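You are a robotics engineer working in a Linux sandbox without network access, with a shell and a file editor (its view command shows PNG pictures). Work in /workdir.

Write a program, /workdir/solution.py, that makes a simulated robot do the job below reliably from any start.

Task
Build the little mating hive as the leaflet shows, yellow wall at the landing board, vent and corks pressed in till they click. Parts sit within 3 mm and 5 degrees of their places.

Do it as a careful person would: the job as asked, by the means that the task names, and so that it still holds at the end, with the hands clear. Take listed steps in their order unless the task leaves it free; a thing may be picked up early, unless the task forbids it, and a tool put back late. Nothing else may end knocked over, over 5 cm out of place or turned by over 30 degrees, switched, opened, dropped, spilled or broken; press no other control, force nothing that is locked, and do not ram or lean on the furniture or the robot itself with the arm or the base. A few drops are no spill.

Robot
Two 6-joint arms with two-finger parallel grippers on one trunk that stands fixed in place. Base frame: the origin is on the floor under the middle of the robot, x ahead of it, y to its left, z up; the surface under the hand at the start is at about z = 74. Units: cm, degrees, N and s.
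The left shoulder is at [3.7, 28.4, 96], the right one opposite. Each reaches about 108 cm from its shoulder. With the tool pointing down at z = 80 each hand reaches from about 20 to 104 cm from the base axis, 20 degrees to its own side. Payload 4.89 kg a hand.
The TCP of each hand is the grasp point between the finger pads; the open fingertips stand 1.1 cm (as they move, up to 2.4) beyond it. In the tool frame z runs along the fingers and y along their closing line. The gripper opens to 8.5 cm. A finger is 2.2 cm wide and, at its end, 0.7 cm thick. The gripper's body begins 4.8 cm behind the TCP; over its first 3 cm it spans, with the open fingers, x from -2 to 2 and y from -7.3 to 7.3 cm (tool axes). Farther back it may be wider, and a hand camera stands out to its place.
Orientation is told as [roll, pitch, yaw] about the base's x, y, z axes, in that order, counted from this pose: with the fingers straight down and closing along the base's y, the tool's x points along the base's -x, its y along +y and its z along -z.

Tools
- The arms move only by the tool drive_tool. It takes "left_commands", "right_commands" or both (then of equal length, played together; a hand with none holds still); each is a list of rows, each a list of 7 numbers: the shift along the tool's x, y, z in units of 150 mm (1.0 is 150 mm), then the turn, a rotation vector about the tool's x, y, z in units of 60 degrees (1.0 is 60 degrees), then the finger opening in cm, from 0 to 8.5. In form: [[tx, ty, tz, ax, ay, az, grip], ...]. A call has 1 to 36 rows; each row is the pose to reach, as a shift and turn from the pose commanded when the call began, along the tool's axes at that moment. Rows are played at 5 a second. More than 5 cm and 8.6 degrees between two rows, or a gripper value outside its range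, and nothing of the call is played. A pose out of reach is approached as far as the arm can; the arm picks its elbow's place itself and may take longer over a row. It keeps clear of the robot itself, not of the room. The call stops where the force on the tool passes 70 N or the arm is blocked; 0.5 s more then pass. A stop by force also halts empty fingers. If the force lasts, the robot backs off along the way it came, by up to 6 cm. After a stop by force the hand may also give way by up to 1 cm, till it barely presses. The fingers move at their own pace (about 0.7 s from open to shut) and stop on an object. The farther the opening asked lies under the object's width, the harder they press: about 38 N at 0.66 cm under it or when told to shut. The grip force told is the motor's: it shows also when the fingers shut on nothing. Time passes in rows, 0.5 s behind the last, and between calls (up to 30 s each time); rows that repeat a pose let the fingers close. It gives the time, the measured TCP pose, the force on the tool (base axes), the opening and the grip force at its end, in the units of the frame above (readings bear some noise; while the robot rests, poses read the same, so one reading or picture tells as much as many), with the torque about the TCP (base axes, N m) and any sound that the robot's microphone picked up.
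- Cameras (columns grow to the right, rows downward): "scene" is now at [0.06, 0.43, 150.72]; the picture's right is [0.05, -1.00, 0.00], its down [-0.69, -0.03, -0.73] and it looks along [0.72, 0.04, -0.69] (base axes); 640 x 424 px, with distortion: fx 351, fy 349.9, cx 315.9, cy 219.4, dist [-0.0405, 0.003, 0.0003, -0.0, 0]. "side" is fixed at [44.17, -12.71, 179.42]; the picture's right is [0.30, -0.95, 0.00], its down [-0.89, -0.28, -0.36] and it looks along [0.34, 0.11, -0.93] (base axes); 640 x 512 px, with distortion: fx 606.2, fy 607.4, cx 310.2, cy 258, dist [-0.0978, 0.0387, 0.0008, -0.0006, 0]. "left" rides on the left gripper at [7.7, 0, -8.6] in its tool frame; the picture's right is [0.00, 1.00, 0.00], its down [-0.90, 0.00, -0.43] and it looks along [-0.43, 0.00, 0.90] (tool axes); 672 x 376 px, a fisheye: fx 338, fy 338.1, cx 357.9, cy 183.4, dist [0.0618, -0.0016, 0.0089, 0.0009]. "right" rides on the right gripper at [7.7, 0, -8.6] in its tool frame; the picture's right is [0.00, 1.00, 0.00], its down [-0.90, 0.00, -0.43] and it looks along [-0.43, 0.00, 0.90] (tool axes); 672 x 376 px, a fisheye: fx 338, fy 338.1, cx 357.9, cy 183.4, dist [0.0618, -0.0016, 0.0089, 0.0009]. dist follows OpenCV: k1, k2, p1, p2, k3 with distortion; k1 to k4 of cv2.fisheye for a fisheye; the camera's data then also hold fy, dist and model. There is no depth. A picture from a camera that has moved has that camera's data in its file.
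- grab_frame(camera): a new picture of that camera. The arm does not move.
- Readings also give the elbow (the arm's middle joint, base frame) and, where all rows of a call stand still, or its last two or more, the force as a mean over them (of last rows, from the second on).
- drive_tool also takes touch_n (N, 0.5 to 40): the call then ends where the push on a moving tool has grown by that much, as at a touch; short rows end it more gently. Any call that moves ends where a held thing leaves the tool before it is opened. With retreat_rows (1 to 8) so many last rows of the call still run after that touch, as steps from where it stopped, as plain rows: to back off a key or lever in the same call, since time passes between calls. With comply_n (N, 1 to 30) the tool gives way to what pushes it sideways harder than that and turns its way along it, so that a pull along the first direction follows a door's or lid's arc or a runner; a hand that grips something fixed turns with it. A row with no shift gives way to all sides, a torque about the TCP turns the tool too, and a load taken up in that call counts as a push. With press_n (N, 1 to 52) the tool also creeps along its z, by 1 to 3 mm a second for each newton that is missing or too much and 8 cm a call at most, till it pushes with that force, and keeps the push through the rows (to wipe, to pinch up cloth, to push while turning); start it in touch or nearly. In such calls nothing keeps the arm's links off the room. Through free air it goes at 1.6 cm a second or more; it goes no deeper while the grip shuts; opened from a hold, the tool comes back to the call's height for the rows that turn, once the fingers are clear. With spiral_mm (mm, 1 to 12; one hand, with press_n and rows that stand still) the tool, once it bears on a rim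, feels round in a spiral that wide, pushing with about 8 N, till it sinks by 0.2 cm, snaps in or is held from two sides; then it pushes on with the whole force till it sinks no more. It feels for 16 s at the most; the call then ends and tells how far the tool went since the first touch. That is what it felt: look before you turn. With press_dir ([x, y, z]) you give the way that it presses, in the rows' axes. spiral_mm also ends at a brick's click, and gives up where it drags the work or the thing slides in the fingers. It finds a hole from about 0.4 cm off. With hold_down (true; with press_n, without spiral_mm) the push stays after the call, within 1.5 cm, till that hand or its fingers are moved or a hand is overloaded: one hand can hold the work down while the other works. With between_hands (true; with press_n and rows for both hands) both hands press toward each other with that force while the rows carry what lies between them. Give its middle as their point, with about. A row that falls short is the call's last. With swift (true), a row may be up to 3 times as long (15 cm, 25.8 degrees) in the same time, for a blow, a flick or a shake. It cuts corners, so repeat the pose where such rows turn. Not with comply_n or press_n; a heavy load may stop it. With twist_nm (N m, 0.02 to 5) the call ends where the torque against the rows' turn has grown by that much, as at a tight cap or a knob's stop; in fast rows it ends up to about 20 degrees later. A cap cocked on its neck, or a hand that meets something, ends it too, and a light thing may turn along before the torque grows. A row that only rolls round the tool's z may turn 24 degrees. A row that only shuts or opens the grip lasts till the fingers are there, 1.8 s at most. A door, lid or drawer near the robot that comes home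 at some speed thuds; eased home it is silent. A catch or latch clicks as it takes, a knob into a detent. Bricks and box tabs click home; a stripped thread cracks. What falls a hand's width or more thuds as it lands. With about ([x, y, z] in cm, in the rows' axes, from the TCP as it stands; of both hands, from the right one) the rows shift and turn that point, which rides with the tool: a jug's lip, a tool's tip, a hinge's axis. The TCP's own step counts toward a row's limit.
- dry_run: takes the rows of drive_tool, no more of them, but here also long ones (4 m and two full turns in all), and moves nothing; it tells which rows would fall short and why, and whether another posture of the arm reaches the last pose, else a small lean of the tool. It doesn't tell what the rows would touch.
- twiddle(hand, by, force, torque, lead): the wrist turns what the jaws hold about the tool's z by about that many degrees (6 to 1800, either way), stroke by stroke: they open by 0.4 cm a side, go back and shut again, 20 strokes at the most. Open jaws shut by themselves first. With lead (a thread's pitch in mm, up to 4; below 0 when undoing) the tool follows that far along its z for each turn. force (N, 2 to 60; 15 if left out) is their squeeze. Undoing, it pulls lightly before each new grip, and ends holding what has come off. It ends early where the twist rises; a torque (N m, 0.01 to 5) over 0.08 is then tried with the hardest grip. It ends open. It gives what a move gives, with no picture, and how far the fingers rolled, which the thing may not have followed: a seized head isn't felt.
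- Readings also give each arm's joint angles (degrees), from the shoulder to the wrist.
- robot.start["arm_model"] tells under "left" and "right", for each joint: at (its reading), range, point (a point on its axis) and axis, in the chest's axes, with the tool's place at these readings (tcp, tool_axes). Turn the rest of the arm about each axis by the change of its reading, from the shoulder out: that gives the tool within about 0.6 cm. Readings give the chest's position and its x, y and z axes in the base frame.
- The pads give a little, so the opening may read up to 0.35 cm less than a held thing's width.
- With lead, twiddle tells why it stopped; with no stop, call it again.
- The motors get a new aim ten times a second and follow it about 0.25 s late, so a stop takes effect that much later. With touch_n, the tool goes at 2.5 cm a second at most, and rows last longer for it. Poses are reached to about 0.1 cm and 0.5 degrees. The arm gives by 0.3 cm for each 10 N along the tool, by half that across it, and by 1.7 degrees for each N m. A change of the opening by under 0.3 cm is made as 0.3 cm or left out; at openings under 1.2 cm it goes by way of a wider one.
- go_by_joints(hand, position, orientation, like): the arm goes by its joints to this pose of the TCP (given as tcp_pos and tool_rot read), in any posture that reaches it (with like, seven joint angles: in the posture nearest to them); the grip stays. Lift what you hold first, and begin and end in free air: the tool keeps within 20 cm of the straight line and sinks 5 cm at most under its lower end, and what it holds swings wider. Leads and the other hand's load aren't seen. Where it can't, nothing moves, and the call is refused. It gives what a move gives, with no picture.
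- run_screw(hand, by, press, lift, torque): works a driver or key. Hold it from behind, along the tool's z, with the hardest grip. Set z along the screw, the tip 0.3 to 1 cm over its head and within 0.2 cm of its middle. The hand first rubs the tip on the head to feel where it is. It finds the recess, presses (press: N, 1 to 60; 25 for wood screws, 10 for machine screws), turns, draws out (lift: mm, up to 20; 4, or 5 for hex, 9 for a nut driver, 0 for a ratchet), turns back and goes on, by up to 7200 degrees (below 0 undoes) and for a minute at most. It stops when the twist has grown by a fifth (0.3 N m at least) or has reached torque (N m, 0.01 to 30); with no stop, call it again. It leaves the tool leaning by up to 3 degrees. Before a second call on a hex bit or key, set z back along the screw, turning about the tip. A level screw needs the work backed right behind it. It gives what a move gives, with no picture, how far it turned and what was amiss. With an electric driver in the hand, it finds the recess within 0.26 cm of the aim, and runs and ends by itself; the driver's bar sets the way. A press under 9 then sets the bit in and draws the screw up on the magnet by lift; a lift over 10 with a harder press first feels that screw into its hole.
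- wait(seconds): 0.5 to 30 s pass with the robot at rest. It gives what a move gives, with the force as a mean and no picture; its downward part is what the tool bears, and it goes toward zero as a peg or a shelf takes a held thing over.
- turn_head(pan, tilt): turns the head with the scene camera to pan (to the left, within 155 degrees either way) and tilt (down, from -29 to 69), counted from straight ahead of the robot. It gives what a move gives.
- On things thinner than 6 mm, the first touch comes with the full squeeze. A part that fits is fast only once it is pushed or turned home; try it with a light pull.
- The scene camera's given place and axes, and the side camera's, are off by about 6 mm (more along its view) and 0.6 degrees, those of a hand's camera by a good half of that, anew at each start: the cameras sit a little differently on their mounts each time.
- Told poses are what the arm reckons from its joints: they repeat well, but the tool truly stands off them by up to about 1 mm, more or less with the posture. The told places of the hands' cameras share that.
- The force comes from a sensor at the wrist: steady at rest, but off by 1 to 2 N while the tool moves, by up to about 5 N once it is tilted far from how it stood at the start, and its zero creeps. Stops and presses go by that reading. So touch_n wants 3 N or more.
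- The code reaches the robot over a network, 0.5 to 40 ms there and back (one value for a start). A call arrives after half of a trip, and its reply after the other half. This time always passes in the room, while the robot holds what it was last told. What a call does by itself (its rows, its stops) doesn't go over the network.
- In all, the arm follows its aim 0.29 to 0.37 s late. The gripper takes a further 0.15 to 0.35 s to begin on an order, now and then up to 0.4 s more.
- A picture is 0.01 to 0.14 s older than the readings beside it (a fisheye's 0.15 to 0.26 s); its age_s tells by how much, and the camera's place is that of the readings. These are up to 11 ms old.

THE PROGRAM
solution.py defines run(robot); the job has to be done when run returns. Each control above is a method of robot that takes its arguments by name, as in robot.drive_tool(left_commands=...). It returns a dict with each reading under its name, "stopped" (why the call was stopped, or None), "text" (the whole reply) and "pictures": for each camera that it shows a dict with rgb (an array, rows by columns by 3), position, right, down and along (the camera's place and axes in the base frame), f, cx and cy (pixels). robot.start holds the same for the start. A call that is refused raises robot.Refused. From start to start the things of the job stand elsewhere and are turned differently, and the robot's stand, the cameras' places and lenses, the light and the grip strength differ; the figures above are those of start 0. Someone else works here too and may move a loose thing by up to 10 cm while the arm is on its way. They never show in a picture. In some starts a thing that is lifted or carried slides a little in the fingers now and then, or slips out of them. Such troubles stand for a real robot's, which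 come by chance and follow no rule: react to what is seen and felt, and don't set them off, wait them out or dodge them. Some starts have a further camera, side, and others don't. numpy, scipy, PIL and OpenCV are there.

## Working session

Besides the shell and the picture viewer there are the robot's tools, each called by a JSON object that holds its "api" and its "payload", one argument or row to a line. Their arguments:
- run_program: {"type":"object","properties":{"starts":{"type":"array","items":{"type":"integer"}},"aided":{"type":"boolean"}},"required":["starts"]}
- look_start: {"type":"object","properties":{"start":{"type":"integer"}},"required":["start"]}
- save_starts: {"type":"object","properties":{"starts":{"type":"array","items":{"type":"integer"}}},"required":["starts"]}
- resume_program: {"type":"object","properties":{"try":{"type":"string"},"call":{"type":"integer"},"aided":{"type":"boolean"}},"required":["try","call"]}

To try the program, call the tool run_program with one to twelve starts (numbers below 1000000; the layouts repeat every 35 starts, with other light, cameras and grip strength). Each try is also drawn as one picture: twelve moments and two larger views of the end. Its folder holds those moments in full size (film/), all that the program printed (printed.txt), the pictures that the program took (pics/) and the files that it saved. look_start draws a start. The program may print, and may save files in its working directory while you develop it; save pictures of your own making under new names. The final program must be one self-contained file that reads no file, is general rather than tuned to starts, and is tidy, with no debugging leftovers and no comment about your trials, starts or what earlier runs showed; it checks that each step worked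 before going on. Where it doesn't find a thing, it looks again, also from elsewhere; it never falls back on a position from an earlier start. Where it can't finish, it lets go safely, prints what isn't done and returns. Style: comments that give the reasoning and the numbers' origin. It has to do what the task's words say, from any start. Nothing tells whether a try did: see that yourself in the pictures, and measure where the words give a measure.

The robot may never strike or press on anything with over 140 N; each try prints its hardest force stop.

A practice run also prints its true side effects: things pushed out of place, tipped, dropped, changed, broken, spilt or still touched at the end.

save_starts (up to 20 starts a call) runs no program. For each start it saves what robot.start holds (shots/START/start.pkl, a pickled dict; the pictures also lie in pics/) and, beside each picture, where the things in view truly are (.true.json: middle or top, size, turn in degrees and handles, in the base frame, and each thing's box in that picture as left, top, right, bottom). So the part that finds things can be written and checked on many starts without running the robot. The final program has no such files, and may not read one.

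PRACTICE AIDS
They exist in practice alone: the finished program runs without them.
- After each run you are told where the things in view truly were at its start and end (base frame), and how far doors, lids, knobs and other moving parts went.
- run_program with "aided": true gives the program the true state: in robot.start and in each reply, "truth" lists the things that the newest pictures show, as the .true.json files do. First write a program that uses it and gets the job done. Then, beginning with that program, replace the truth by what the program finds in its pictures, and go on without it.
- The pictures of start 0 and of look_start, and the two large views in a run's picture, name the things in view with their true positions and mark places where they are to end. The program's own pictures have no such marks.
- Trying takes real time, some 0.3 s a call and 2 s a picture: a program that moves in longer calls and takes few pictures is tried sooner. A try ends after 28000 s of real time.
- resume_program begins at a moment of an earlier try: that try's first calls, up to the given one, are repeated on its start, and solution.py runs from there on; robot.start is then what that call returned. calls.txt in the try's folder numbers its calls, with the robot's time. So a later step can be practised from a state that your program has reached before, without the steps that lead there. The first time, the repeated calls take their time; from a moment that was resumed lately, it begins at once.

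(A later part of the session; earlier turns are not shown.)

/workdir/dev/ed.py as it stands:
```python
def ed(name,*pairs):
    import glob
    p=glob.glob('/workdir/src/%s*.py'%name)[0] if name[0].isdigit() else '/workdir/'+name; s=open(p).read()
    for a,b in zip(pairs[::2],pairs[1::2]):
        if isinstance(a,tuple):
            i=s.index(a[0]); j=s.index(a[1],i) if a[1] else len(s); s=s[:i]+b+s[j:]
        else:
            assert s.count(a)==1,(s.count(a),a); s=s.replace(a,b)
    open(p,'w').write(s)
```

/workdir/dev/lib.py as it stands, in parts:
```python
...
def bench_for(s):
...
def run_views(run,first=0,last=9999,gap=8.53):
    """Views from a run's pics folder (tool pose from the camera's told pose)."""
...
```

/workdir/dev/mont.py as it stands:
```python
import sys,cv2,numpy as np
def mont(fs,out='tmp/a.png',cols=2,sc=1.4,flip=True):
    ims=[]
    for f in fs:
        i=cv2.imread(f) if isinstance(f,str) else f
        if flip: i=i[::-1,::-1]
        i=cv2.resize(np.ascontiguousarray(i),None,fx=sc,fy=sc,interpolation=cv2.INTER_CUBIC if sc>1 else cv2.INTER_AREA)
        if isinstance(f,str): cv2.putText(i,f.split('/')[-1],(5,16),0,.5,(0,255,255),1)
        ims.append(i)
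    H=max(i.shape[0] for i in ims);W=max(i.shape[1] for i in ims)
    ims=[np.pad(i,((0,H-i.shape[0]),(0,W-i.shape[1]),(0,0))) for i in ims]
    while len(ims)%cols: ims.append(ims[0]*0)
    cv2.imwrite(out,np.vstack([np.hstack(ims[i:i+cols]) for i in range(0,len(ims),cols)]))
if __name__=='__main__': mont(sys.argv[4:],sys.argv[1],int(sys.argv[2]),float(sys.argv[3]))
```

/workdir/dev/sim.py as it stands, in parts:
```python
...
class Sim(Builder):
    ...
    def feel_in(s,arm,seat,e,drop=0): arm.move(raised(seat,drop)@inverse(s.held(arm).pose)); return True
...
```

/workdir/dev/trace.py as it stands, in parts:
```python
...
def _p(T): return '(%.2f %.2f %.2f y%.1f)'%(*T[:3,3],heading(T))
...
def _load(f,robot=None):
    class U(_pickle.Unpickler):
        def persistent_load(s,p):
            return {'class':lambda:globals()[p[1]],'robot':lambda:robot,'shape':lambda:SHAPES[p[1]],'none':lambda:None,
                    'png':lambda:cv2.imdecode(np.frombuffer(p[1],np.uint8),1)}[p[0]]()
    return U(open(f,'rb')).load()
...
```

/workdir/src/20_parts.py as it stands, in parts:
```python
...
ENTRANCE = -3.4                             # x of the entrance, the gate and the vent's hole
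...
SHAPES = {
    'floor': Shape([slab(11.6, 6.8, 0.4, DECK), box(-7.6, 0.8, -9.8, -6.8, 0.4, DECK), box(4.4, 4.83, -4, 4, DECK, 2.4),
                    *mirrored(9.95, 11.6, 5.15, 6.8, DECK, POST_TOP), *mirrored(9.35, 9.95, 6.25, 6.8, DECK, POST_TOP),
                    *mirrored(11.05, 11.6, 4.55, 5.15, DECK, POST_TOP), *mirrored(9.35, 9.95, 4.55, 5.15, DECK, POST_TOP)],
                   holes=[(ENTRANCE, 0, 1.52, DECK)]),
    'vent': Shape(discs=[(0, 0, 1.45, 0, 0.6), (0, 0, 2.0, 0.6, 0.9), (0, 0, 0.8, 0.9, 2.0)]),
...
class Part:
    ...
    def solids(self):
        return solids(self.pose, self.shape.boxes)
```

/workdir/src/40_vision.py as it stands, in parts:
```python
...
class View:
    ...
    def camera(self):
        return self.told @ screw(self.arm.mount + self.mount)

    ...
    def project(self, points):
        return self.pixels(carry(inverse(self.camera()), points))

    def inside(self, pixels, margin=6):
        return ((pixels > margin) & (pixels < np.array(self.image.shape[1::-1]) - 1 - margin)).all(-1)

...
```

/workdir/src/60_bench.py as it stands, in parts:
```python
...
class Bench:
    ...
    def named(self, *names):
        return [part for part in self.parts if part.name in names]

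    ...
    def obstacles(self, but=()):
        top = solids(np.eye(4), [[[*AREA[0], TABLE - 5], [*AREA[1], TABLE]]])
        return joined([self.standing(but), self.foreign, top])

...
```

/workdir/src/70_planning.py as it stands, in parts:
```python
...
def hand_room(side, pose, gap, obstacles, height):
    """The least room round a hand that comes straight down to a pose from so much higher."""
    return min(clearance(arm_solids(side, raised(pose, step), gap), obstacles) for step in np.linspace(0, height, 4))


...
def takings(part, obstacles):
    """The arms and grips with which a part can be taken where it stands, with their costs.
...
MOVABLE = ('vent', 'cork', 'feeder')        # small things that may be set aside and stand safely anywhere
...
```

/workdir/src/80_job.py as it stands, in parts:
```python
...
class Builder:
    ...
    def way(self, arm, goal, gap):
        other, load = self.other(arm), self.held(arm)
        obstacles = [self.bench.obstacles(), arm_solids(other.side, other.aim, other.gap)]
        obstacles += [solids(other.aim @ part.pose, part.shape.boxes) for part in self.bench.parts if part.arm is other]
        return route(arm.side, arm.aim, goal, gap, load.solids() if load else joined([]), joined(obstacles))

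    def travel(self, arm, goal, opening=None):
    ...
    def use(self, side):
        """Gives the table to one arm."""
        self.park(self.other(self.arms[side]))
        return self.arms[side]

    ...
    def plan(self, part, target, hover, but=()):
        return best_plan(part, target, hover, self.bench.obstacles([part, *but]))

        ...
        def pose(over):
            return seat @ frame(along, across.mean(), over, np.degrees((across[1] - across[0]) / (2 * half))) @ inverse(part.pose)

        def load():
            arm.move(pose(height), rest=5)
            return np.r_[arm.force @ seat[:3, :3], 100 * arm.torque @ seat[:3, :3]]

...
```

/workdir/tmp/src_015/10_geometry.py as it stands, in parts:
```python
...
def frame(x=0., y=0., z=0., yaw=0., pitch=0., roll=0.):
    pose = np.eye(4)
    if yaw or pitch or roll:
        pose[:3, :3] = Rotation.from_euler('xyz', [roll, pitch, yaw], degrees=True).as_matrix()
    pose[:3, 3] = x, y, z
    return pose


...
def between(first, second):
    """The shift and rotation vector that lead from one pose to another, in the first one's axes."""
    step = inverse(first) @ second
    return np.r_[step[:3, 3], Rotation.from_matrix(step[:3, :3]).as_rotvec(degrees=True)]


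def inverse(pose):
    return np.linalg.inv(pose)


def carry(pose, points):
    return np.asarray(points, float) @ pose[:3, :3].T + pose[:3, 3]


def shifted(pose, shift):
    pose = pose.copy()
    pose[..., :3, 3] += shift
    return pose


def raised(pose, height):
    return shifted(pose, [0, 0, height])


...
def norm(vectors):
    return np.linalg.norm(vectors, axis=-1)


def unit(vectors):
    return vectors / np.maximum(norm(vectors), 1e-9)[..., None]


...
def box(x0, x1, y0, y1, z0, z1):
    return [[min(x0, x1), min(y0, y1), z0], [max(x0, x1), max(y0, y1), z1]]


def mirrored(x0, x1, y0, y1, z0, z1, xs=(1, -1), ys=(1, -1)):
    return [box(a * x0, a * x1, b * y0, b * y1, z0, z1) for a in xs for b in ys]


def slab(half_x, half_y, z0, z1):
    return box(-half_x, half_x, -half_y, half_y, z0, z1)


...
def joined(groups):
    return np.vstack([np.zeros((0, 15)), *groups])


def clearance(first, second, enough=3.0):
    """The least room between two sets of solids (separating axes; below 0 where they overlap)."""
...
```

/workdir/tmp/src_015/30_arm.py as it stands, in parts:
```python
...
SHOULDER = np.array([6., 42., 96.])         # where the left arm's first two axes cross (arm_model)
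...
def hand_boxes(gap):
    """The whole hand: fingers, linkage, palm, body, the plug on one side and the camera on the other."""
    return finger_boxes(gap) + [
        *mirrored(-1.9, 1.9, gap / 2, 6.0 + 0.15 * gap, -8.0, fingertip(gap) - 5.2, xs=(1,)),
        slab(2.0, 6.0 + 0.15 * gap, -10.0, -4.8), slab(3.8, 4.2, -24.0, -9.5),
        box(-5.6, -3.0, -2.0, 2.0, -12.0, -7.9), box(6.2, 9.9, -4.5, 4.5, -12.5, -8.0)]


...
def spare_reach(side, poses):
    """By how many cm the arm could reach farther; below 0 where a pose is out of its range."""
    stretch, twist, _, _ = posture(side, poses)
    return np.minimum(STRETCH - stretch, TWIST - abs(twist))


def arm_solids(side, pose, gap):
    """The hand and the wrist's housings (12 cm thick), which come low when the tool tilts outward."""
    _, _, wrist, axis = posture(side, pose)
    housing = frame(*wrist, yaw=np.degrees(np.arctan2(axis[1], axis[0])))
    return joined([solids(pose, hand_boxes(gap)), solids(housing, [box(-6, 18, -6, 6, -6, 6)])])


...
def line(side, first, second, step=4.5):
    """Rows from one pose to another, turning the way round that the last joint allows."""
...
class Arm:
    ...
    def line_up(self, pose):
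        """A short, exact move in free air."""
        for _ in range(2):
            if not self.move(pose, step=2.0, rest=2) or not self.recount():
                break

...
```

View /workdir/tmp/g1.png

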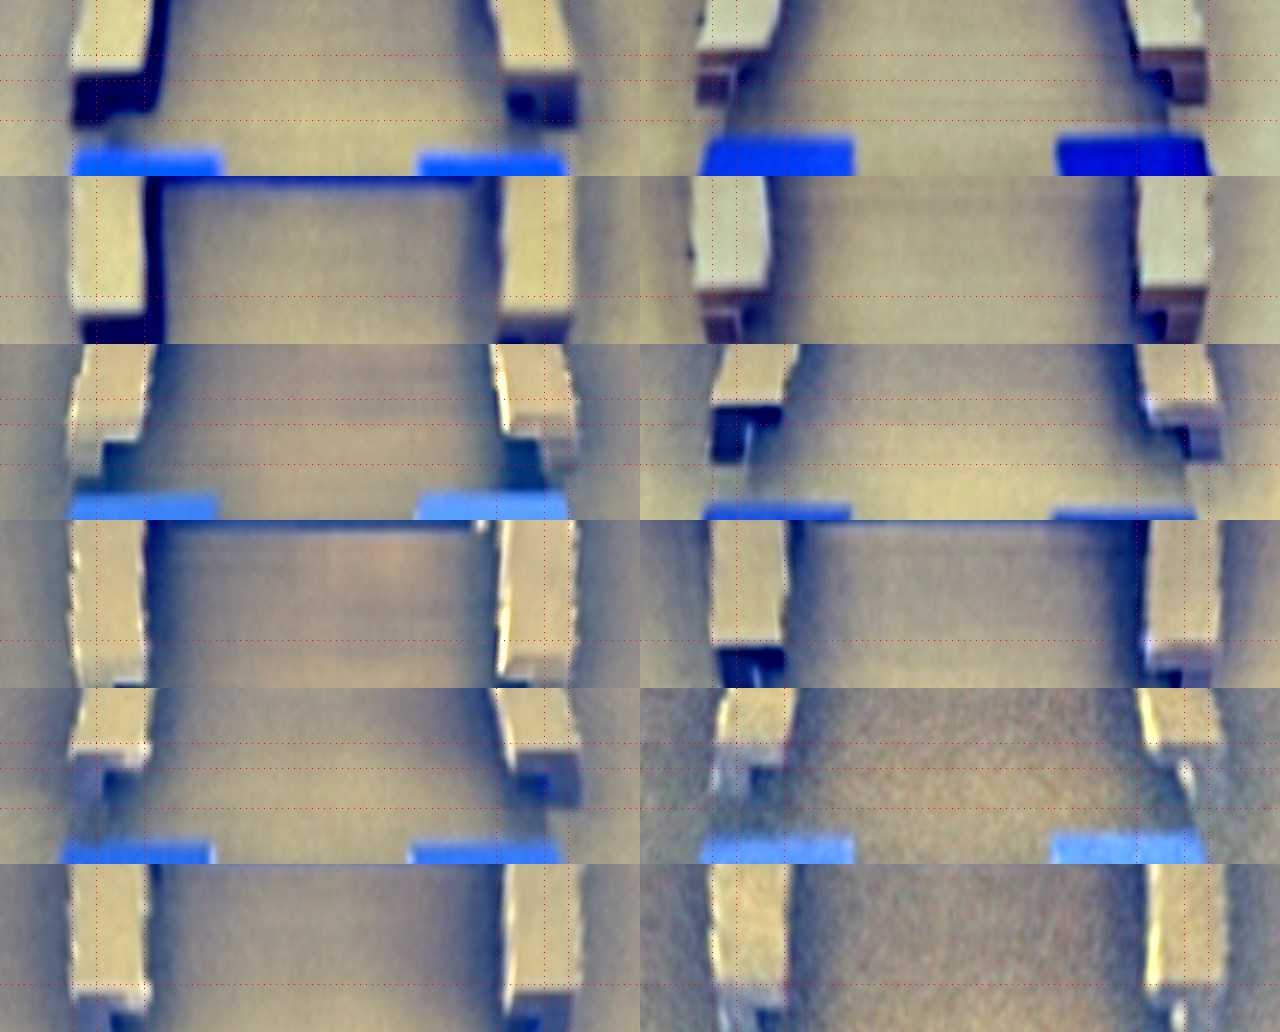

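```bash
cd /workdir; cp -r src tmp/src_017
cat > tmp/e1.py <<'E'
from ed import ed
ed('20',"""    return teeth + [slab(9.85, 0.5, 1.3, 8.7), box(-9.85, -5.3, -0.5, 0.5, 0, 1.3), box(-1.4, 9.85, -0.5, 0.5, 0, 1.3),
                    box(-6.5, -5.6, -1.3, -0.5, 0, 4.0), box(-1.2, -0.3, -1.3, -0.5, 0, 4.0)]""",
"""    rails = mirrored(2.3, 3.2, -1.3, -1.0, 0, 4.0, ys=(1,)) + mirrored(2.8, 3.2, -1.0, -0.5, 0, 4.0, ys=(1,))
    return teeth + [slab(9.85, 0.5, 1.3, 8.7), box(-9.85, ENTRANCE - 2, -0.5, 0.5, 0, 1.3),
                    box(ENTRANCE + 2, 9.85, -0.5, 0.5, 0, 1.3), *np.add(rails, [ENTRANCE, 0, 0])]""")
ed('70',"""        body = np.array(hand_boxes(opening)[2:])
        if clearance(solids(pose, body), solids(np.eye(4), [*SHAPES[name].boxes, *posts])) > 0.02:
""","""        if (clearance(solids(pose, hand_boxes(opening)[2:]), solids(np.eye(4), SHAPES[name].boxes)) > 0.02
                and clearance(solids(pose, hand_boxes(width)), solids(np.eye(4), posts)) > 0):
""",
"'gate': (0, 0.6, 1.2, 1.8)}","'gate': (2.3,)}",
"""                room = hand_room(side, raised(target @ turn @ grip.pose, drop), grip.release, obstacles, hover)
""","""                room = min(hand_room(side, raised(target @ turn @ grip.pose, drop), gap, obstacles, hover)
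                           for gap in (grip.width, grip.release))
""",
("def route(","def best_plan"),'''def route(side, start, goal, gap, load, obstacles, sag=0.0, margin=1.3):
    """Rows from one pose to another that keep the hand and its load (solids in the tool frame) clear, or None.

    The way leads straight up, across and straight down; the longer ones rise higher and pull in
    toward the shoulder, where the arm has more room to turn.  On the way across, the load also
    stays clear if it hangs lower by the sag.
    """
    def room(pose, sunk=0.0):
        carried = np.hstack([carry(pose, load[:, :3]), load[:, 3:6], (load[:, 6:].reshape(-1, 3) @ pose[:3, :3].T).reshape(-1, 9)])
        return clearance(joined([arm_solids(side, pose, gap), carried, carried - sunk * np.eye(15)[2]]), obstacles, margin + 0.1)

    def corners(pose, height, pull):
        rises = [rise for rise in np.linspace(0, height - pose[2, 3], 12) if spare_reach(side, raised(pose, rise)) > 0]
        inward = unit(SHOULDER[:2] * [1, 1 if side == 'left' else -1] - pose[:2, 3])
        return [pose, raised(pose, max(rises, default=0)), shifted(pose, [*(pull * inward), height - pose[2, 3]])]

    @functools.cache
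    def passable(first, second, need, sunk):
        poses = np.array(line(side, np.reshape(first, (4, 4)), np.reshape(second, (4, 4)), 2.0))
        return spare_reach(side, poses).min() > -0.2 and all(room(pose, sunk) > need for pose in poses)

    needs = [min(margin, room(start) - 0.1), margin, margin, margin, min(margin, room(goal) - 0.1)]
    pulls = (0, 7, 16, 28)
    for rise, one, other in sorted(itertools.product((0, 2, 4, 7, 10, 14, 19), pulls, pulls),
                                   key=lambda way: 2 * way[0] + way[1] + way[2]):
        height = max(start[2, 3], goal[2, 3]) + rise
        points = corners(start, height, one) + corners(goal, height, other)[::-1]
        legs = [leg for leg in zip(points, points[1:], needs, (0, sag / 2, sag, sag / 2, 0)) if norm(between(*leg[:2])) > 1e-3]
        if all(passable(tuple(first.ravel()), tuple(second.ravel()), need, sunk) for first, second, need, sunk in legs):
            return [pose for first, second, *_ in legs for pose in line(side, first, second, 4.0) + [second]]
    return route(side, start, goal, gap, load, obstacles, sag - 1.5) if sag > 1 else None


''')
ed('80',"""        return route(arm.side, arm.aim, goal, gap, load.solids() if load else joined([]), joined(obstacles))
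""","""        return route(arm.side, arm.aim, goal, gap, load.solids() if load else joined([]), joined(obstacles), SAG if load else 0)
""",
"""SNAP_FITS =""","""SAG = 3.0                                   # how far a part may slide down the pads before it is out of them
SNAP_FITS =""",
"""    def park(self, arm):""",'''    def bring_over(self, arm, goal):
        """Carries the held part to over a pose: where the reach allows, so high that a part which slid is still clear."""
        self.travel(arm, next((pose for height in (SAG - 0.5, SAG / 2)
                               if spare_reach(arm.side, pose := raised(goal, height)) > 0.5), goal))

    def park(self, arm):''',
"""        self.travel(arm, raised(place, max(3, entry + 1.6)) @ inverse(part.pose))
""","""        self.bring_over(self.use(arm.side), raised(place, max(3, entry + 1.6)) @ inverse(part.pose))
""",
"""            self.travel(arm, over @ inverse(part.pose))
""","""            self.bring_over(arm, over @ inverse(part.pose))
""",
"""    def feel_in(self, arm, seat, entries, drop=0):""","""    def feel_in(self, arm, seat, entries, drop=0, lean=np.eye(4)):""",
"""            return seat @ frame(along, across.mean(), over, np.degrees((across[1] - across[0]) / (2 * half))) @ inverse(part.pose)
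""","""            return seat @ frame(along, across.mean(), over, np.degrees((across[1] - across[0]) / (2 * half))) @ lean @ inverse(part.pose)
""",
"""            goal = place @ inverse(part.pose)
            arm.line_up(raised(goal, hover))
""","""            # Pads that stand over the gate's face would hold it off the wall, so it leans out and its foot finds the wall.
            lean = inverse(plan.turn) @ frame(y=0.05, roll=3) @ plan.turn if part.name == 'gate' else np.eye(4)
            goal = place @ lean @ inverse(part.pose)
            arm.line_up(raised(goal, arm.aim[2, 3] - goal[2, 3]))
            arm.line_up(raised(goal, hover))
""",
"ENTRIES[part.name]], plan.drop)):","ENTRIES[part.name]], plan.drop, lean)):")
E
./py tmp/e1.py; cat dev/sim.py | head -80; cat py
```

```text
"""dev: planning-only simulation (perfect perception), python dev/sim.py LAYOUT|ckfile [seed]"""
from lib import *
import lib
class SimArm(Arm):
    def __init__(s,side,B):
        s.side,s.B=side,B; s.holding=0.; s.heard=set(); s.aim=s.pose=tool(55,25 if side=='left' else -25,108); s.opening=s.gap=8.5; s.stopped=s.force=None
    def play(s,poses,opening=None,**o):
        if opening is not None: s.opening=s.gap=opening
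        for p in poses:
            d=between(s.aim,p); assert norm(d[:3])<5 and norm(d[3:])<8.6,d
            if spare_reach(s.side,p)<-.45: s.B.notes.append('REACH %.1f'%spare_reach(s.side,p))
            s.aim=s.pose=p
        if 'press_n' in o: s.heard.add('snap')
        return True
    def grasp(s,w): s.holding=s.gap=w; return True
class Sim(Builder):
    def __init__(s,bench):
        s.bench=bench; s.arms={k:SimArm(k,s) for k in SIDES}; s.hive=bench.named('floor')[0]; s.built=0; s.astray=[]; s.notes=[]
    def look(s,arm): return None
    def look_at_hive(s,arms,covered):
        if len(arms)<2: s.notes.append('NOWATCH%d'%s.built)
        return []
    def confirm(s,*a): pass
    def check_hold(s,*a): pass
    def recheck(s): raise SystemError
    def seat_pose(s,v,n,seat): return s.hive.pose@seat
    def lower(s,arm,goal): arm.move(goal); return 0
    def feel_in(s,arm,seat,e,drop=0): arm.move(raised(seat,drop)@inverse(s.held(arm).pose)); return True
    def take(s,part,plan):
        g=plan.grip.pose; t=np.degrees(np.arccos(-g[2,2]))
        if s.built>=len(STEPS) or STEPS[s.built][0]!=part.name or t>20 or plan.drop or plan.cost>3: s.notes.append('%s:%s%.0f%s/%.1f'%(part.name[:5],plan.side[0],t,' d%.1f'%plan.drop if plan.drop else '',plan.cost))
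        return Builder.take(s,part,plan)
def bench(a,seed):
    B=bench_for(int(a)) if a.isdigit() else lib._load(a).bench
    if seed:
        rng=np.random.default_rng(seed); L=B.named('floor','cork','vent','feeder','crown board','roof')
        while 1:
            p=L[rng.integers(len(L))]; d=rng.normal(size=2); d*=rng.uniform(4,10)/norm(d); T=shifted(p.pose,[*d,0])@frame(yaw=rng.uniform(-10,10))
            if clearance(solids(T,p.shape.boxes),joined([B.standing([p]),B.foreign]))>1 and B.room(carry(T,p.shape.edges[:,0])).min()>.5 and T[0,3]<98: p.pose=p.home=T; print('moved',p.name,T[:2,3],end=' '); break
    return B
if __name__=='__main__':
  seed=int(sys.argv[1])
  for a in sys.argv[2:]:
    S=Sim(bench(a,seed and seed+int(a))); t=time.time()
    try:
        S.site_floor(); t1=time.time()-t; S.notes.append('site '+lib._p(S.hive.pose)+' %.0fs'%t1)
        while S.built<len(STEPS): S.build_in()
        S.finish(); r='ok'
    except Trouble as e: r='FAIL '+str(e)
    print(a,r,'%.0fs'%(time.time()-t),*S.notes,flush=True)
#!/bin/bash
cd /workdir; PYTHONPATH=/workdir/dev:$PYTHONPATH PYTHONDONTWRITEBYTECODE=1 OMP_NUM_THREADS=1 OPENBLAS_NUM_THREADS=1 exec python3 "$@"
```

```bash
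cd /workdir; cat > tmp/e1.py <<'E'
from ed import ed
ed('80',"""            arm.line_up(raised(goal, arm.aim[2, 3] - goal[2, 3]))
""","")
ed('dev/sim.py',"def feel_in(s,arm,seat,e,drop=0)","def feel_in(s,arm,seat,e,drop=0,lean=None)")
E
./py tmp/e1.py; (./py dev/sim.py 0 $(seq 0 2 34) > tmp/simA.txt 2>&1 &  ./py dev/sim.py 0 $(seq 1 2 33) > tmp/simB.txt 2>&1; wait); cat tmp/simA.txt tmp/simB.txt | sort -n | cut -c1-200
```

```text
0 ok 21s cork:l0/0.0 floor:r0/0.2 site (71.00 6.50 74.00 y180.0) 12s gate:l17 d2.3/1.0 exclu:r0 d0.5/0.5 frame:r15 d0.5/1.7 frame:r0 d0.5/1.3 frame:r0 d0.5/0.8 frame:r0 d0.5/0.6
1 ok 22s cork:r0/0.0 floor:r0/0.2 site (71.00 6.50 74.00 y180.0) 12s gate:l17 d2.3/1.0 exclu:r0 d0.5/0.5 frame:r15 d0.5/1.7 frame:r0 d0.5/1.2 frame:r0 d0.5/0.8 frame:r0 d0.5/0.6
2 ok 18s feede:r0/0.2 floor:r0/0.2 site (72.00 6.50 74.00 y180.0) 8s vent:l30/2.8 gate:l17 d2.3/1.0 exclu:r0 d0.5/0.5 frame:r15 d0.5/1.8 frame:r15 d0.5/1.3 frame:r0 d0.5/0.9 frame:r0 d0.5/0.6
3 ok 20s floor:l0/0.0 site (66.00 11.00 74.00 y-90.0) 9s gate:l17 d2.3/0.8 exclu:r0 d0.5/0.5 frame:r0 d0.5/1.3 frame:r0 d0.5/0.8 frame:r0 d0.5/0.7 frame:r0 d0.5/0.4
4 FAIL no place for the hive within reach 5s
5 ok 21s cork:l0/0.0 floor:r0/0.2 site (71.00 6.50 74.00 y180.0) 10s gate:l17 d2.3/1.0 exclu:r0 d0.5/0.5 frame:r15 d0.5/1.7 frame:r0 d0.5/1.3 frame:r0 d0.5/0.8 frame:r0 d0.5/0.6
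6 ok 21s floor:l0/0.0 site (66.00 -19.00 74.00 y-90.0) 10s gate:r17 d2.3/0.7 exclu:r0 d0.5/0.5 frame:r0 d0.5/1.2 frame:r0 d0.5/1.0 frame:r0 d0.5/0.7 frame:r0 d0.5/0.4
7 ok 19s feede:r0/0.0 floor:r0/0.3 site (66.00 -28.00 74.00 y-90.0) 10s gate:r17 d2.3/0.7 exclu:r0 d0.5/0.5 frame:r0 d0.5/0.8 frame:r0 d0.5/0.7 frame:r0 d0.5/0.3 frame:r0 d0.5/0.5
8 ok 19s cork:r0/0.0 floor:r0/0.1 site (71.00 6.50 74.00 y180.0) 9s vent:r33/4.1 gate:l17 d2.3/1.0 exclu:r0 d0.5/0.5 frame:r15 d0.5/1.7 frame:r0 d0.5/1.3 frame:r0 d0.5/0.8 frame:r0 d0.5/0.6
9 ok 17s feede:r0/0.1 floor:l0/0.1 site (71.00 -25.00 74.00 y-90.0) 8s gate:r17 d2.3/0.7 exclu:r0 d0.5/0.5 frame:r15 d0.5/1.3 frame:r15 d0.5/1.2 frame:r15 d0.5/1.2 frame:r15 d0.5/0.9
10 ok 17s floor:r15/0.8 site (71.00 -37.00 74.00 y-90.0) 7s gate:r17 d2.3/0.7 exclu:r0 d0.5/0.5 frame:r0 d0.5/1.3 frame:r0 d0.5/1.1 frame:r0 d0.5/0.8 frame:r15 d0.5/0.9 crown:l45/7.1 roof:l45/6.0
11 ok 20s cork:r0/0.0 floor:l0/0.2 site (71.00 6.50 74.00 y180.0) 10s gate:l17 d2.3/1.0 exclu:r0 d0.5/0.5 frame:r15 d0.5/1.7 frame:r0 d0.5/1.3 frame:r0 d0.5/0.7 frame:r0 d0.5/0.6
12 ok 19s feede:r0/0.1 floor:r0/0.4 site (66.00 -29.50 74.00 y-90.0) 10s gate:r17 d2.3/0.7 exclu:r0 d0.5/0.5 frame:r0 d0.5/0.8 frame:r0 d0.5/0.7 frame:r0 d0.5/0.6 frame:r0 d0.5/0.4
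13 ok 24s feede:r0/0.0 floor:l0/0.1 site (66.00 -14.50 74.00 y-90.0) 13s gate:r17 d2.3/0.8 exclu:r0 d0.5/0.5 frame:r15 d0.5/1.3 frame:r15 d0.5/1.2 frame:r0 d0.5/1.0 frame:r0 d0.5/0.5
14 ok 19s cork:l0/0.0 floor:l0/0.3 site (71.00 6.50 74.00 y180.0) 10s gate:l17 d2.3/1.0 exclu:r0 d0.5/0.5 frame:r15 d0.5/1.7 frame:r0 d0.5/1.3 frame:r0 d0.5/0.8 frame:r0 d0.5/0.6
15 ok 18s feede:r0/0.0 floor:l0/0.1 site (66.00 -28.00 74.00 y-90.0) 9s gate:r17 d2.3/0.7 exclu:r0 d0.5/0.5 frame:r0 d0.5/0.7 frame:r0 d0.5/0.6 frame:r0 d0.5/0.3 frame:r0 d0.5/0.5
16 ok 15s feede:l0/0.2 floor:l0/0.1 site (71.00 -29.50 74.00 y-90.0) 7s gate:r17 d2.3/0.7 exclu:r0 d0.5/0.5 frame:r15 d0.5/1.3 frame:r15 d0.5/1.2 frame:r15 d0.5/1.1 frame:r15 d0.5/0.9 crown:l30/3.0 co
17 ok 19s feede:r0/0.1 floor:l0/0.1 site (66.00 -28.00 74.00 y-90.0) 10s gate:r17 d2.3/0.7 exclu:r0 d0.5/0.5 frame:r0 d0.5/0.7 frame:r0 d0.5/0.6 frame:r0 d0.5/0.3 frame:r0 d0.5/0.5
18 ok 18s feede:r0/0.1 floor:l0/0.1 site (66.00 -28.00 74.00 y-90.0) 9s gate:r17 d2.3/0.7 exclu:r0 d0.5/0.5 frame:r0 d0.5/0.7 frame:r0 d0.5/0.7 frame:r0 d0.5/0.3 frame:r0 d0.5/0.5
19 ok 24s floor:l0/0.1 site (66.00 -14.50 74.00 y-90.0) 12s gate:r17 d2.3/0.8 exclu:r0 d0.5/0.5 frame:r15 d0.5/1.3 frame:r15 d0.5/1.2 frame:r0 d0.5/1.0 frame:r0 d0.5/0.5
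20 ok 19s feede:r0/0.1 floor:r0/0.0 site (66.00 -29.50 74.00 y-90.0) 9s gate:r17 d2.3/0.7 exclu:r0 d0.5/0.5 frame:r0 d0.5/0.8 frame:r0 d0.5/0.7 frame:r0 d0.5/0.6 frame:r0 d0.5/0.4
21 ok 18s feede:r0/0.1 floor:r15/1.4 site (66.00 -29.50 74.00 y-90.0) 8s gate:r17 d2.3/0.7 exclu:r0 d0.5/0.5 frame:r0 d0.5/0.7 frame:r0 d0.5/0.7 frame:r0 d0.5/0.6 frame:r0 d0.5/0.4
22 ok 16s feede:r0/0.0 floor:r0/0.6 site (71.00 -29.50 74.00 y-90.0) 7s gate:r17 d2.3/0.7 exclu:r0 d0.5/0.5 frame:r15 d0.5/1.3 frame:r15 d0.5/1.2 frame:r15 d0.5/1.1 frame:r0 d0.5/0.9 crown:l30/3.0 roo
23 ok 24s feede:r0/0.1 floor:l0/0.4 site (66.00 -14.50 74.00 y-90.0) 12s gate:r17 d2.3/0.8 exclu:r0 d0.5/0.5 frame:r15 d0.5/1.3 frame:r15 d0.5/1.2 frame:r0 d0.5/1.0 frame:r0 d0.5/0.5
24 ok 19s floor:l0/0.2 site (72.00 6.50 74.00 y180.0) 9s gate:l17 d2.3/1.0 exclu:r0 d0.5/0.5 frame:r15 d0.5/1.8 frame:r15 d0.5/1.3 frame:r0 d0.5/1.0 frame:r0 d0.5/0.6
25 ok 18s feede:r0/0.0 floor:l0/0.1 site (66.00 -31.00 74.00 y-90.0) 8s gate:r17 d2.3/0.7 exclu:r0 d0.5/1.1 frame:r0 d0.5/0.7 frame:r0 d0.5/0.3 frame:r0 d0.5/0.7 frame:r0 d0.5/0.5
26 ok 19s floor:l0/0.3 site (70.00 11.00 74.00 y180.0) 9s gate:l17 d2.3/1.0 exclu:r0 d0.5/0.4 frame:r15 d0.5/1.9 frame:r15 d0.5/1.3 frame:r0 d0.5/1.1 frame:r0 d0.5/0.5
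27 ok 22s feede:r0/0.1 floor:l0/0.0 site (65.00 -14.50 74.00 y-90.0) 11s gate:r17 d2.3/0.8 exclu:r0 d0.5/0.5 frame:r0 d0.5/1.2 frame:r0 d0.5/0.9 frame:r0 d0.5/0.7 frame:r0 d0.5/0.4
28 ok 17s feede:r0/0.1 floor:l0/0.0 site (65.00 -19.00 74.00 y-90.0) 8s gate:r17 d2.3/0.7 exclu:r0 d0.5/0.5 frame:r0 d0.5/0.9 frame:r0 d0.5/0.7 frame:r0 d0.5/0.7 frame:r0 d0.5/0.4
29 ok 23s cork:l0/0.0 floor:l0/0.0 site (65.00 11.00 74.00 y-90.0) 11s gate:l17 d2.3/0.8 exclu:r0 d0.5/0.5 frame:r0 d0.5/1.2 frame:r0 d0.5/0.7 frame:r0 d0.5/0.7 frame:r0 d0.5/0.4 cork:l21/1.5
30 ok 20s floor:l0/0.1 site (65.00 -22.00 74.00 y-90.0) 10s gate:r17 d2.3/0.9 exclu:r0 d0.5/0.5 frame:r0 d0.5/1.0 frame:r0 d0.5/0.7 frame:r0 d0.5/0.3 frame:r0 d0.5/0.8
31 ok 18s feede:r0/0.1 floor:l0/0.1 site (65.00 -28.00 74.00 y-90.0) 9s gate:r17 d2.3/0.7 exclu:r0 d0.5/0.5 frame:r0 d0.5/0.7 frame:r0 d0.5/0.6 frame:r0 d0.5/0.6 frame:r0 d0.5/0.4
32 ok 21s feede:r0/0.1 floor:l0/0.0 site (65.00 -14.50 74.00 y-90.0) 10s gate:r17 d2.3/0.8 exclu:r0 d0.5/0.5 frame:r0 d0.5/1.2 frame:r0 d0.5/0.9 frame:r0 d0.5/0.7 frame:r0 d0.5/0.4
33 ok 19s floor:l0/0.1 site (65.00 -19.00 74.00 y-90.0) 9s gate:r17 d2.3/0.7 exclu:r0 d0.5/0.5 frame:r0 d0.5/0.9 frame:r0 d0.5/0.7 frame:r0 d0.5/0.7 frame:r0 d0.5/0.4
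34 ok 20s cork:l0/0.0 floor:l0/0.1 site (65.00 11.00 74.00 y-90.0) 9s gate:l17 d2.3/1.0 exclu:r0 d0.5/0.5 frame:r0 d0.5/1.2 frame:r0 d0.5/0.7 frame:r0 d0.5/0.7 frame:r0 d0.5/0.4
```

```bash
cd /workdir; cat > tmp/l4.py <<'E'
from lib import *
B=bench_for(4)
for p in B.parts:
    o=takings(p,B.obstacles([p]+B.named('floor',*MOVABLE)))
    print(p.name,_p(p.pose),len(o),[(round(c,1),s[0],g.pose[0,3].round(1),round(np.degrees(np.arcsin(g.pose[2,0])))) for c,s,g in sorted(o,key=lambda t:t[0])[:5]])
print(B.racks.values().__iter__().__next__().shape)
E
sed -i 's/^from lib import \*/from lib import *\nfrom lib import _p/' tmp/l4.py; ./py tmp/l4.py | cut -c1-220
```

```text
roof (84.42 53.29 73.95 y-5.1) 30 [(np.float64(0.0), 'l', np.float64(0.0), 0), (np.float64(0.0), 'l', np.float64(0.0), 0), (np.float64(0.6), 'l', np.float64(-0.6), -15), (np.float64(0.6), 'l', np.float64(-0.6), 15), (np.
floor (83.81 16.00 73.84 y-91.7) 42 [(np.float64(0.0), 'l', np.float64(-10.5), 0), (np.float64(0.0), 'l', np.float64(10.5), 0), (np.float64(0.2), 'l', np.float64(-10.5), 0), (np.float64(0.2), 'l', np.float64(10.5), 0), (
crown board (83.50 36.67 73.87 y-179.1) 38 [(np.float64(0.0), 'l', np.float64(0.0), 0), (np.float64(0.0), 'l', np.float64(0.0), 0), (np.float64(0.6), 'l', np.float64(0.0), 15), (np.float64(0.6), 'l', np.float64(-0.0), -1
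feeder (66.15 11.79 73.95 y-65.7) 26 [(np.float64(0.0), 'l', np.float64(0.0), 0), (np.float64(0.0), 'l', np.float64(0.0), 0), (np.float64(0.0), 'r', np.float64(0.0), 0), (np.float64(0.0), 'r', np.float64(0.0), 0), (np.fl
yellow wall (84.20 -5.76 74.32 y179.9) 22 [(np.float64(0.3), 'r', np.float64(0.0), 0), (np.float64(0.3), 'r', np.float64(0.0), 0), (np.float64(0.9), 'l', np.float64(0.6), -15), (np.float64(0.9), 'r', np.float64(0.6), -15
excluder (75.81 -22.24 74.59 y-90.1) 56 [(np.float64(0.0), 'r', np.float64(0.0), 0), (np.float64(0.0), 'r', np.float64(0.0), 0), (np.float64(0.6), 'r', np.float64(0.6), 15), (np.float64(0.6), 'r', np.float64(-0.6), -15),
frame (87.06 -16.90 75.67 y0.2) 22 [(np.float64(0.5), 'r', np.float64(0.0), 0), (np.float64(0.9), 'r', np.float64(-0.6), -15), (np.float64(0.9), 'r', np.float64(-2.0), 0), (np.float64(1.5), 'r', np.float64(2.0), 0), (np.
frame (87.06 -20.48 75.65 y0.0) 16 [(np.float64(0.3), 'r', np.float64(0.0), 0), (np.float64(0.9), 'r', np.float64(-0.6), -15), (np.float64(0.9), 'r', np.float64(-2.0), 0), (np.float64(1.3), 'r', np.float64(2.0), 0), (np.
frame (87.03 -24.05 75.68 y180.0) 15 [(np.float64(0.3), 'r', np.float64(0.0), 0), (np.float64(0.9), 'r', np.float64(0.6), -15), (np.float64(0.9), 'r', np.float64(2.0), 0), (np.float64(1.1), 'r', np.float64(-2.0), 0), (np
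frame (87.05 -27.64 75.69 y179.8) 13 [(np.float64(0.3), 'r', np.float64(0.0), 0), (np.float64(0.9), 'r', np.float64(0.6), -15), (np.float64(0.9), 'r', np.float64(2.0), 0), (np.float64(1.0), 'r', np.float64(-2.0), 0), (np
white wall (84.19 -1.16 74.36 y180.0) 20 [(np.float64(0.6), 'r', np.float64(0.0), 0), (np.float64(0.6), 'r', np.float64(0.0), 0), (np.float64(0.8), 'l', np.float64(0.6), 15), (np.float64(0.8), 'l', np.float64(0.6), -15),
end wall (90.57 -9.99 74.32 y179.9) 8 [(np.float64(0.9), 'r', np.float64(0.6), -15), (np.float64(1.1), 'r', np.float64(0.0), 0), (np.float64(1.1), 'r', np.float64(0.0), 0), (np.float64(1.3), 'r', np.float64(2.0), 0), (np
end wall (77.79 -9.99 74.32 y-179.9) 24 [(np.float64(0.1), 'r', np.float64(0.0), 0), (np.float64(0.6), 'r', np.float64(0.0), 0), (np.float64(0.7), 'r', np.float64(-2.0), 0), (np.float64(0.7), 'r', np.float64(2.0), 0), (n
gate (65.21 1.02 74.41 y90.0) 4 [(np.float64(0.7), 'l', np.float64(-0.0), -17), (np.float64(0.7), 'l', np.float64(-0.0), -17), (np.float64(0.7), 'r', np.float64(-0.0), -17), (np.float64(0.7), 'r', np.float64(-0.0), -17)]
vent (70.23 -2.36 73.94 y0.0) 14 [(np.float64(0.0), 'l', np.float64(0.0), 0), (np.float64(0.0), 'l', np.float64(0.0), 0), (np.float64(0.0), 'l', np.float64(0.0), 0), (np.float64(0.0), 'r', np.float64(0.0), 0), (np.float6
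cork (69.22 26.52 73.81 y-0.0) 105 [(np.float64(0.0), 'l', np.float64(0.0), 0), (np.float64(0.0), 'l', np.float64(0.0), 0), (np.float64(0.0), 'l', np.float64(0.0), 0), (np.float64(0.0), 'l', np.float64(0.0), 0), (np.floa
cork (66.59 36.00 73.83 y0.0) 91 [(np.float64(0.0), 'l', np.float64(0.0), 0), (np.float64(0.0), 'l', np.float64(0.0), 0), (np.float64(0.0), 'l', np.float64(0.0), 0), (np.float64(0.0), 'l', np.float64(0.0), 0), (np.float6
(1, 15)
```

View /workdir/runs/017_start21/film.png

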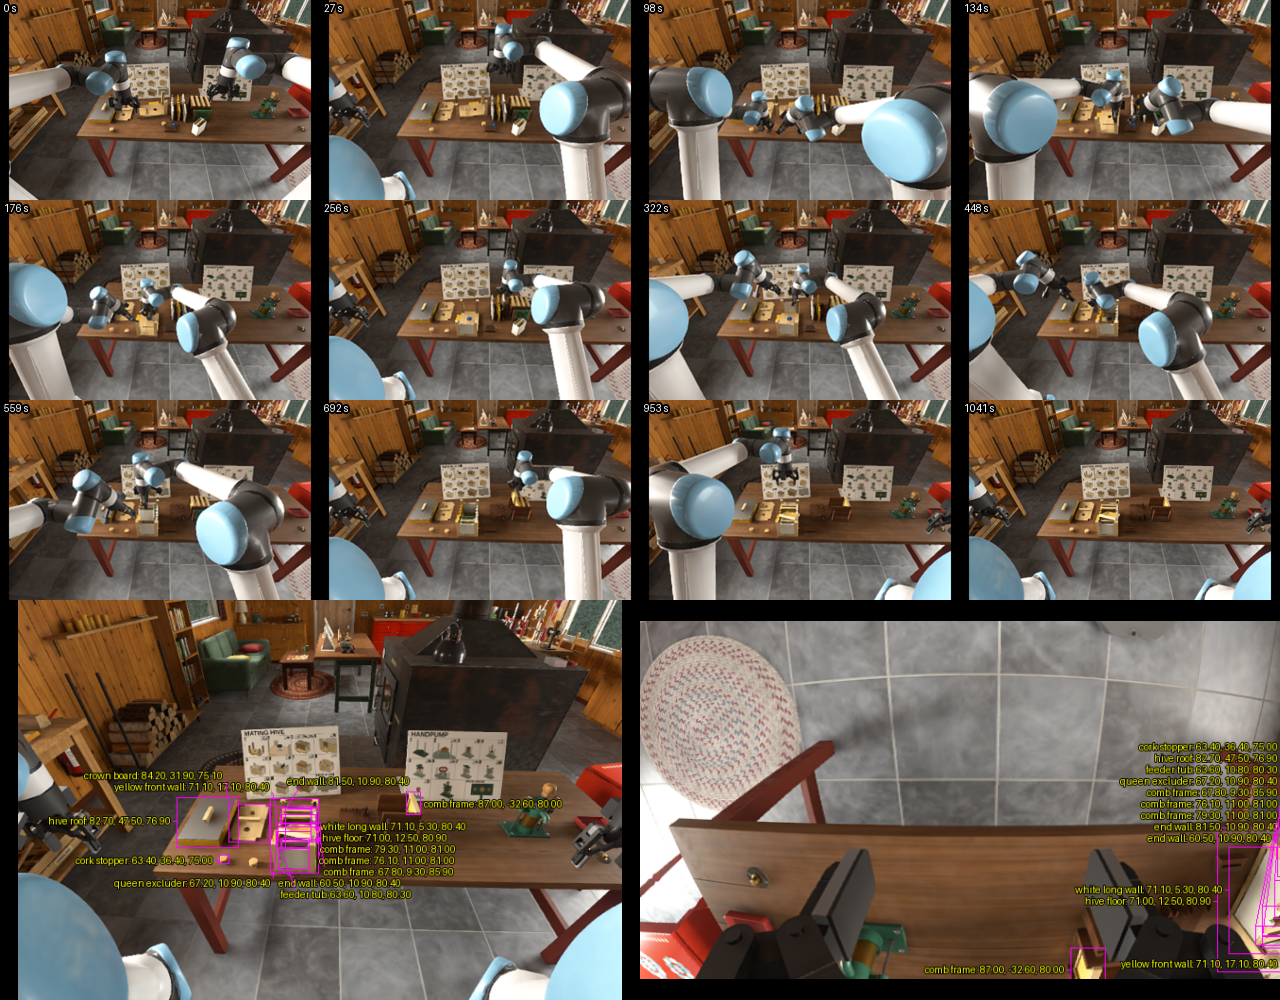

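```bash
cd /workdir; ls runs/017_start21/views* runs/015_start13/views* runs/017_start2[45]/views*; cat > tmp/racks.py <<'E'
from lib import *
import lib
B=lib._load('runs/017_start21/surveyed.pkl'); V,arms=run_views('017_start21',430,9999)
for k in arms: arms[k].mount=B.arms[k].mount.copy()
c=np.array([82,-16,75.])
V=[v for v in V if v.inside(v.project(c),60)]
V.sort(key=lambda v:norm(v.camera()[:3,3]-c))
print([(v.n,v.camera()[:3,3].round(0)) for v in V[:12]])
seen=[];ims=[]
for v in V:
    e=v.camera()[:3,3]
    if all(norm(e-s)>10 for s in seen):
        seen.append(e); u=v.project(c).astype(int); im=cv2.copyMakeBorder(v.picture['rgb'][:,:,::-1],200,200,200,200,0)[u[1]+200-125:u[1]+200+125,u[0]+200-160:u[0]+200+160]
        ims.append(cv2.resize((255*(im/255)**.6).astype(np.uint8),None,fx=2.4,fy=2.4,interpolation=cv2.INTER_CUBIC))
cv2.imwrite('tmp/g1.png',np.vstack([np.hstack(ims[:2]),np.hstack(ims[2:4])]))
E
./py tmp/racks.py
```

```text
runs/015_start13/views138.pkl
runs/015_start13/views338.pkl
runs/015_start13/views364.pkl
runs/015_start13/views390.pkl
runs/015_start13/views416.pkl
runs/017_start21/views392.pkl
runs/017_start21/views418.pkl
runs/017_start21/views444.pkl
runs/017_start21/views470.pkl
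runs/017_start24/views083.pkl
runs/017_start24/views382.pkl
runs/017_start24/views408.pkl
runs/017_start24/views434.pkl
runs/017_start25/views033.pkl
runs/017_start25/views059.pkl
runs/017_start25/views085.pkl
runs/017_start25/views111.pkl
[(534, array([ 70., -38., 116.])), (480, array([ 70., -38., 116.])), (453, array([ 70., -38., 116.])), (507, array([ 70., -38., 116.])), (489, array([ 59.,  -3., 116.])), (435, array([ 59.,  -3., 116.])), (516, array([ 59.,  -3., 116.])), (462, array([ 58.,  -3., 116.])), (530, array([ 56.,  -8., 116.])), (449, array([ 56.,  -8., 116.])), (503, array([ 56.,  -8., 116.])), (476, array([ 56.,  -8., 116.]))]
```

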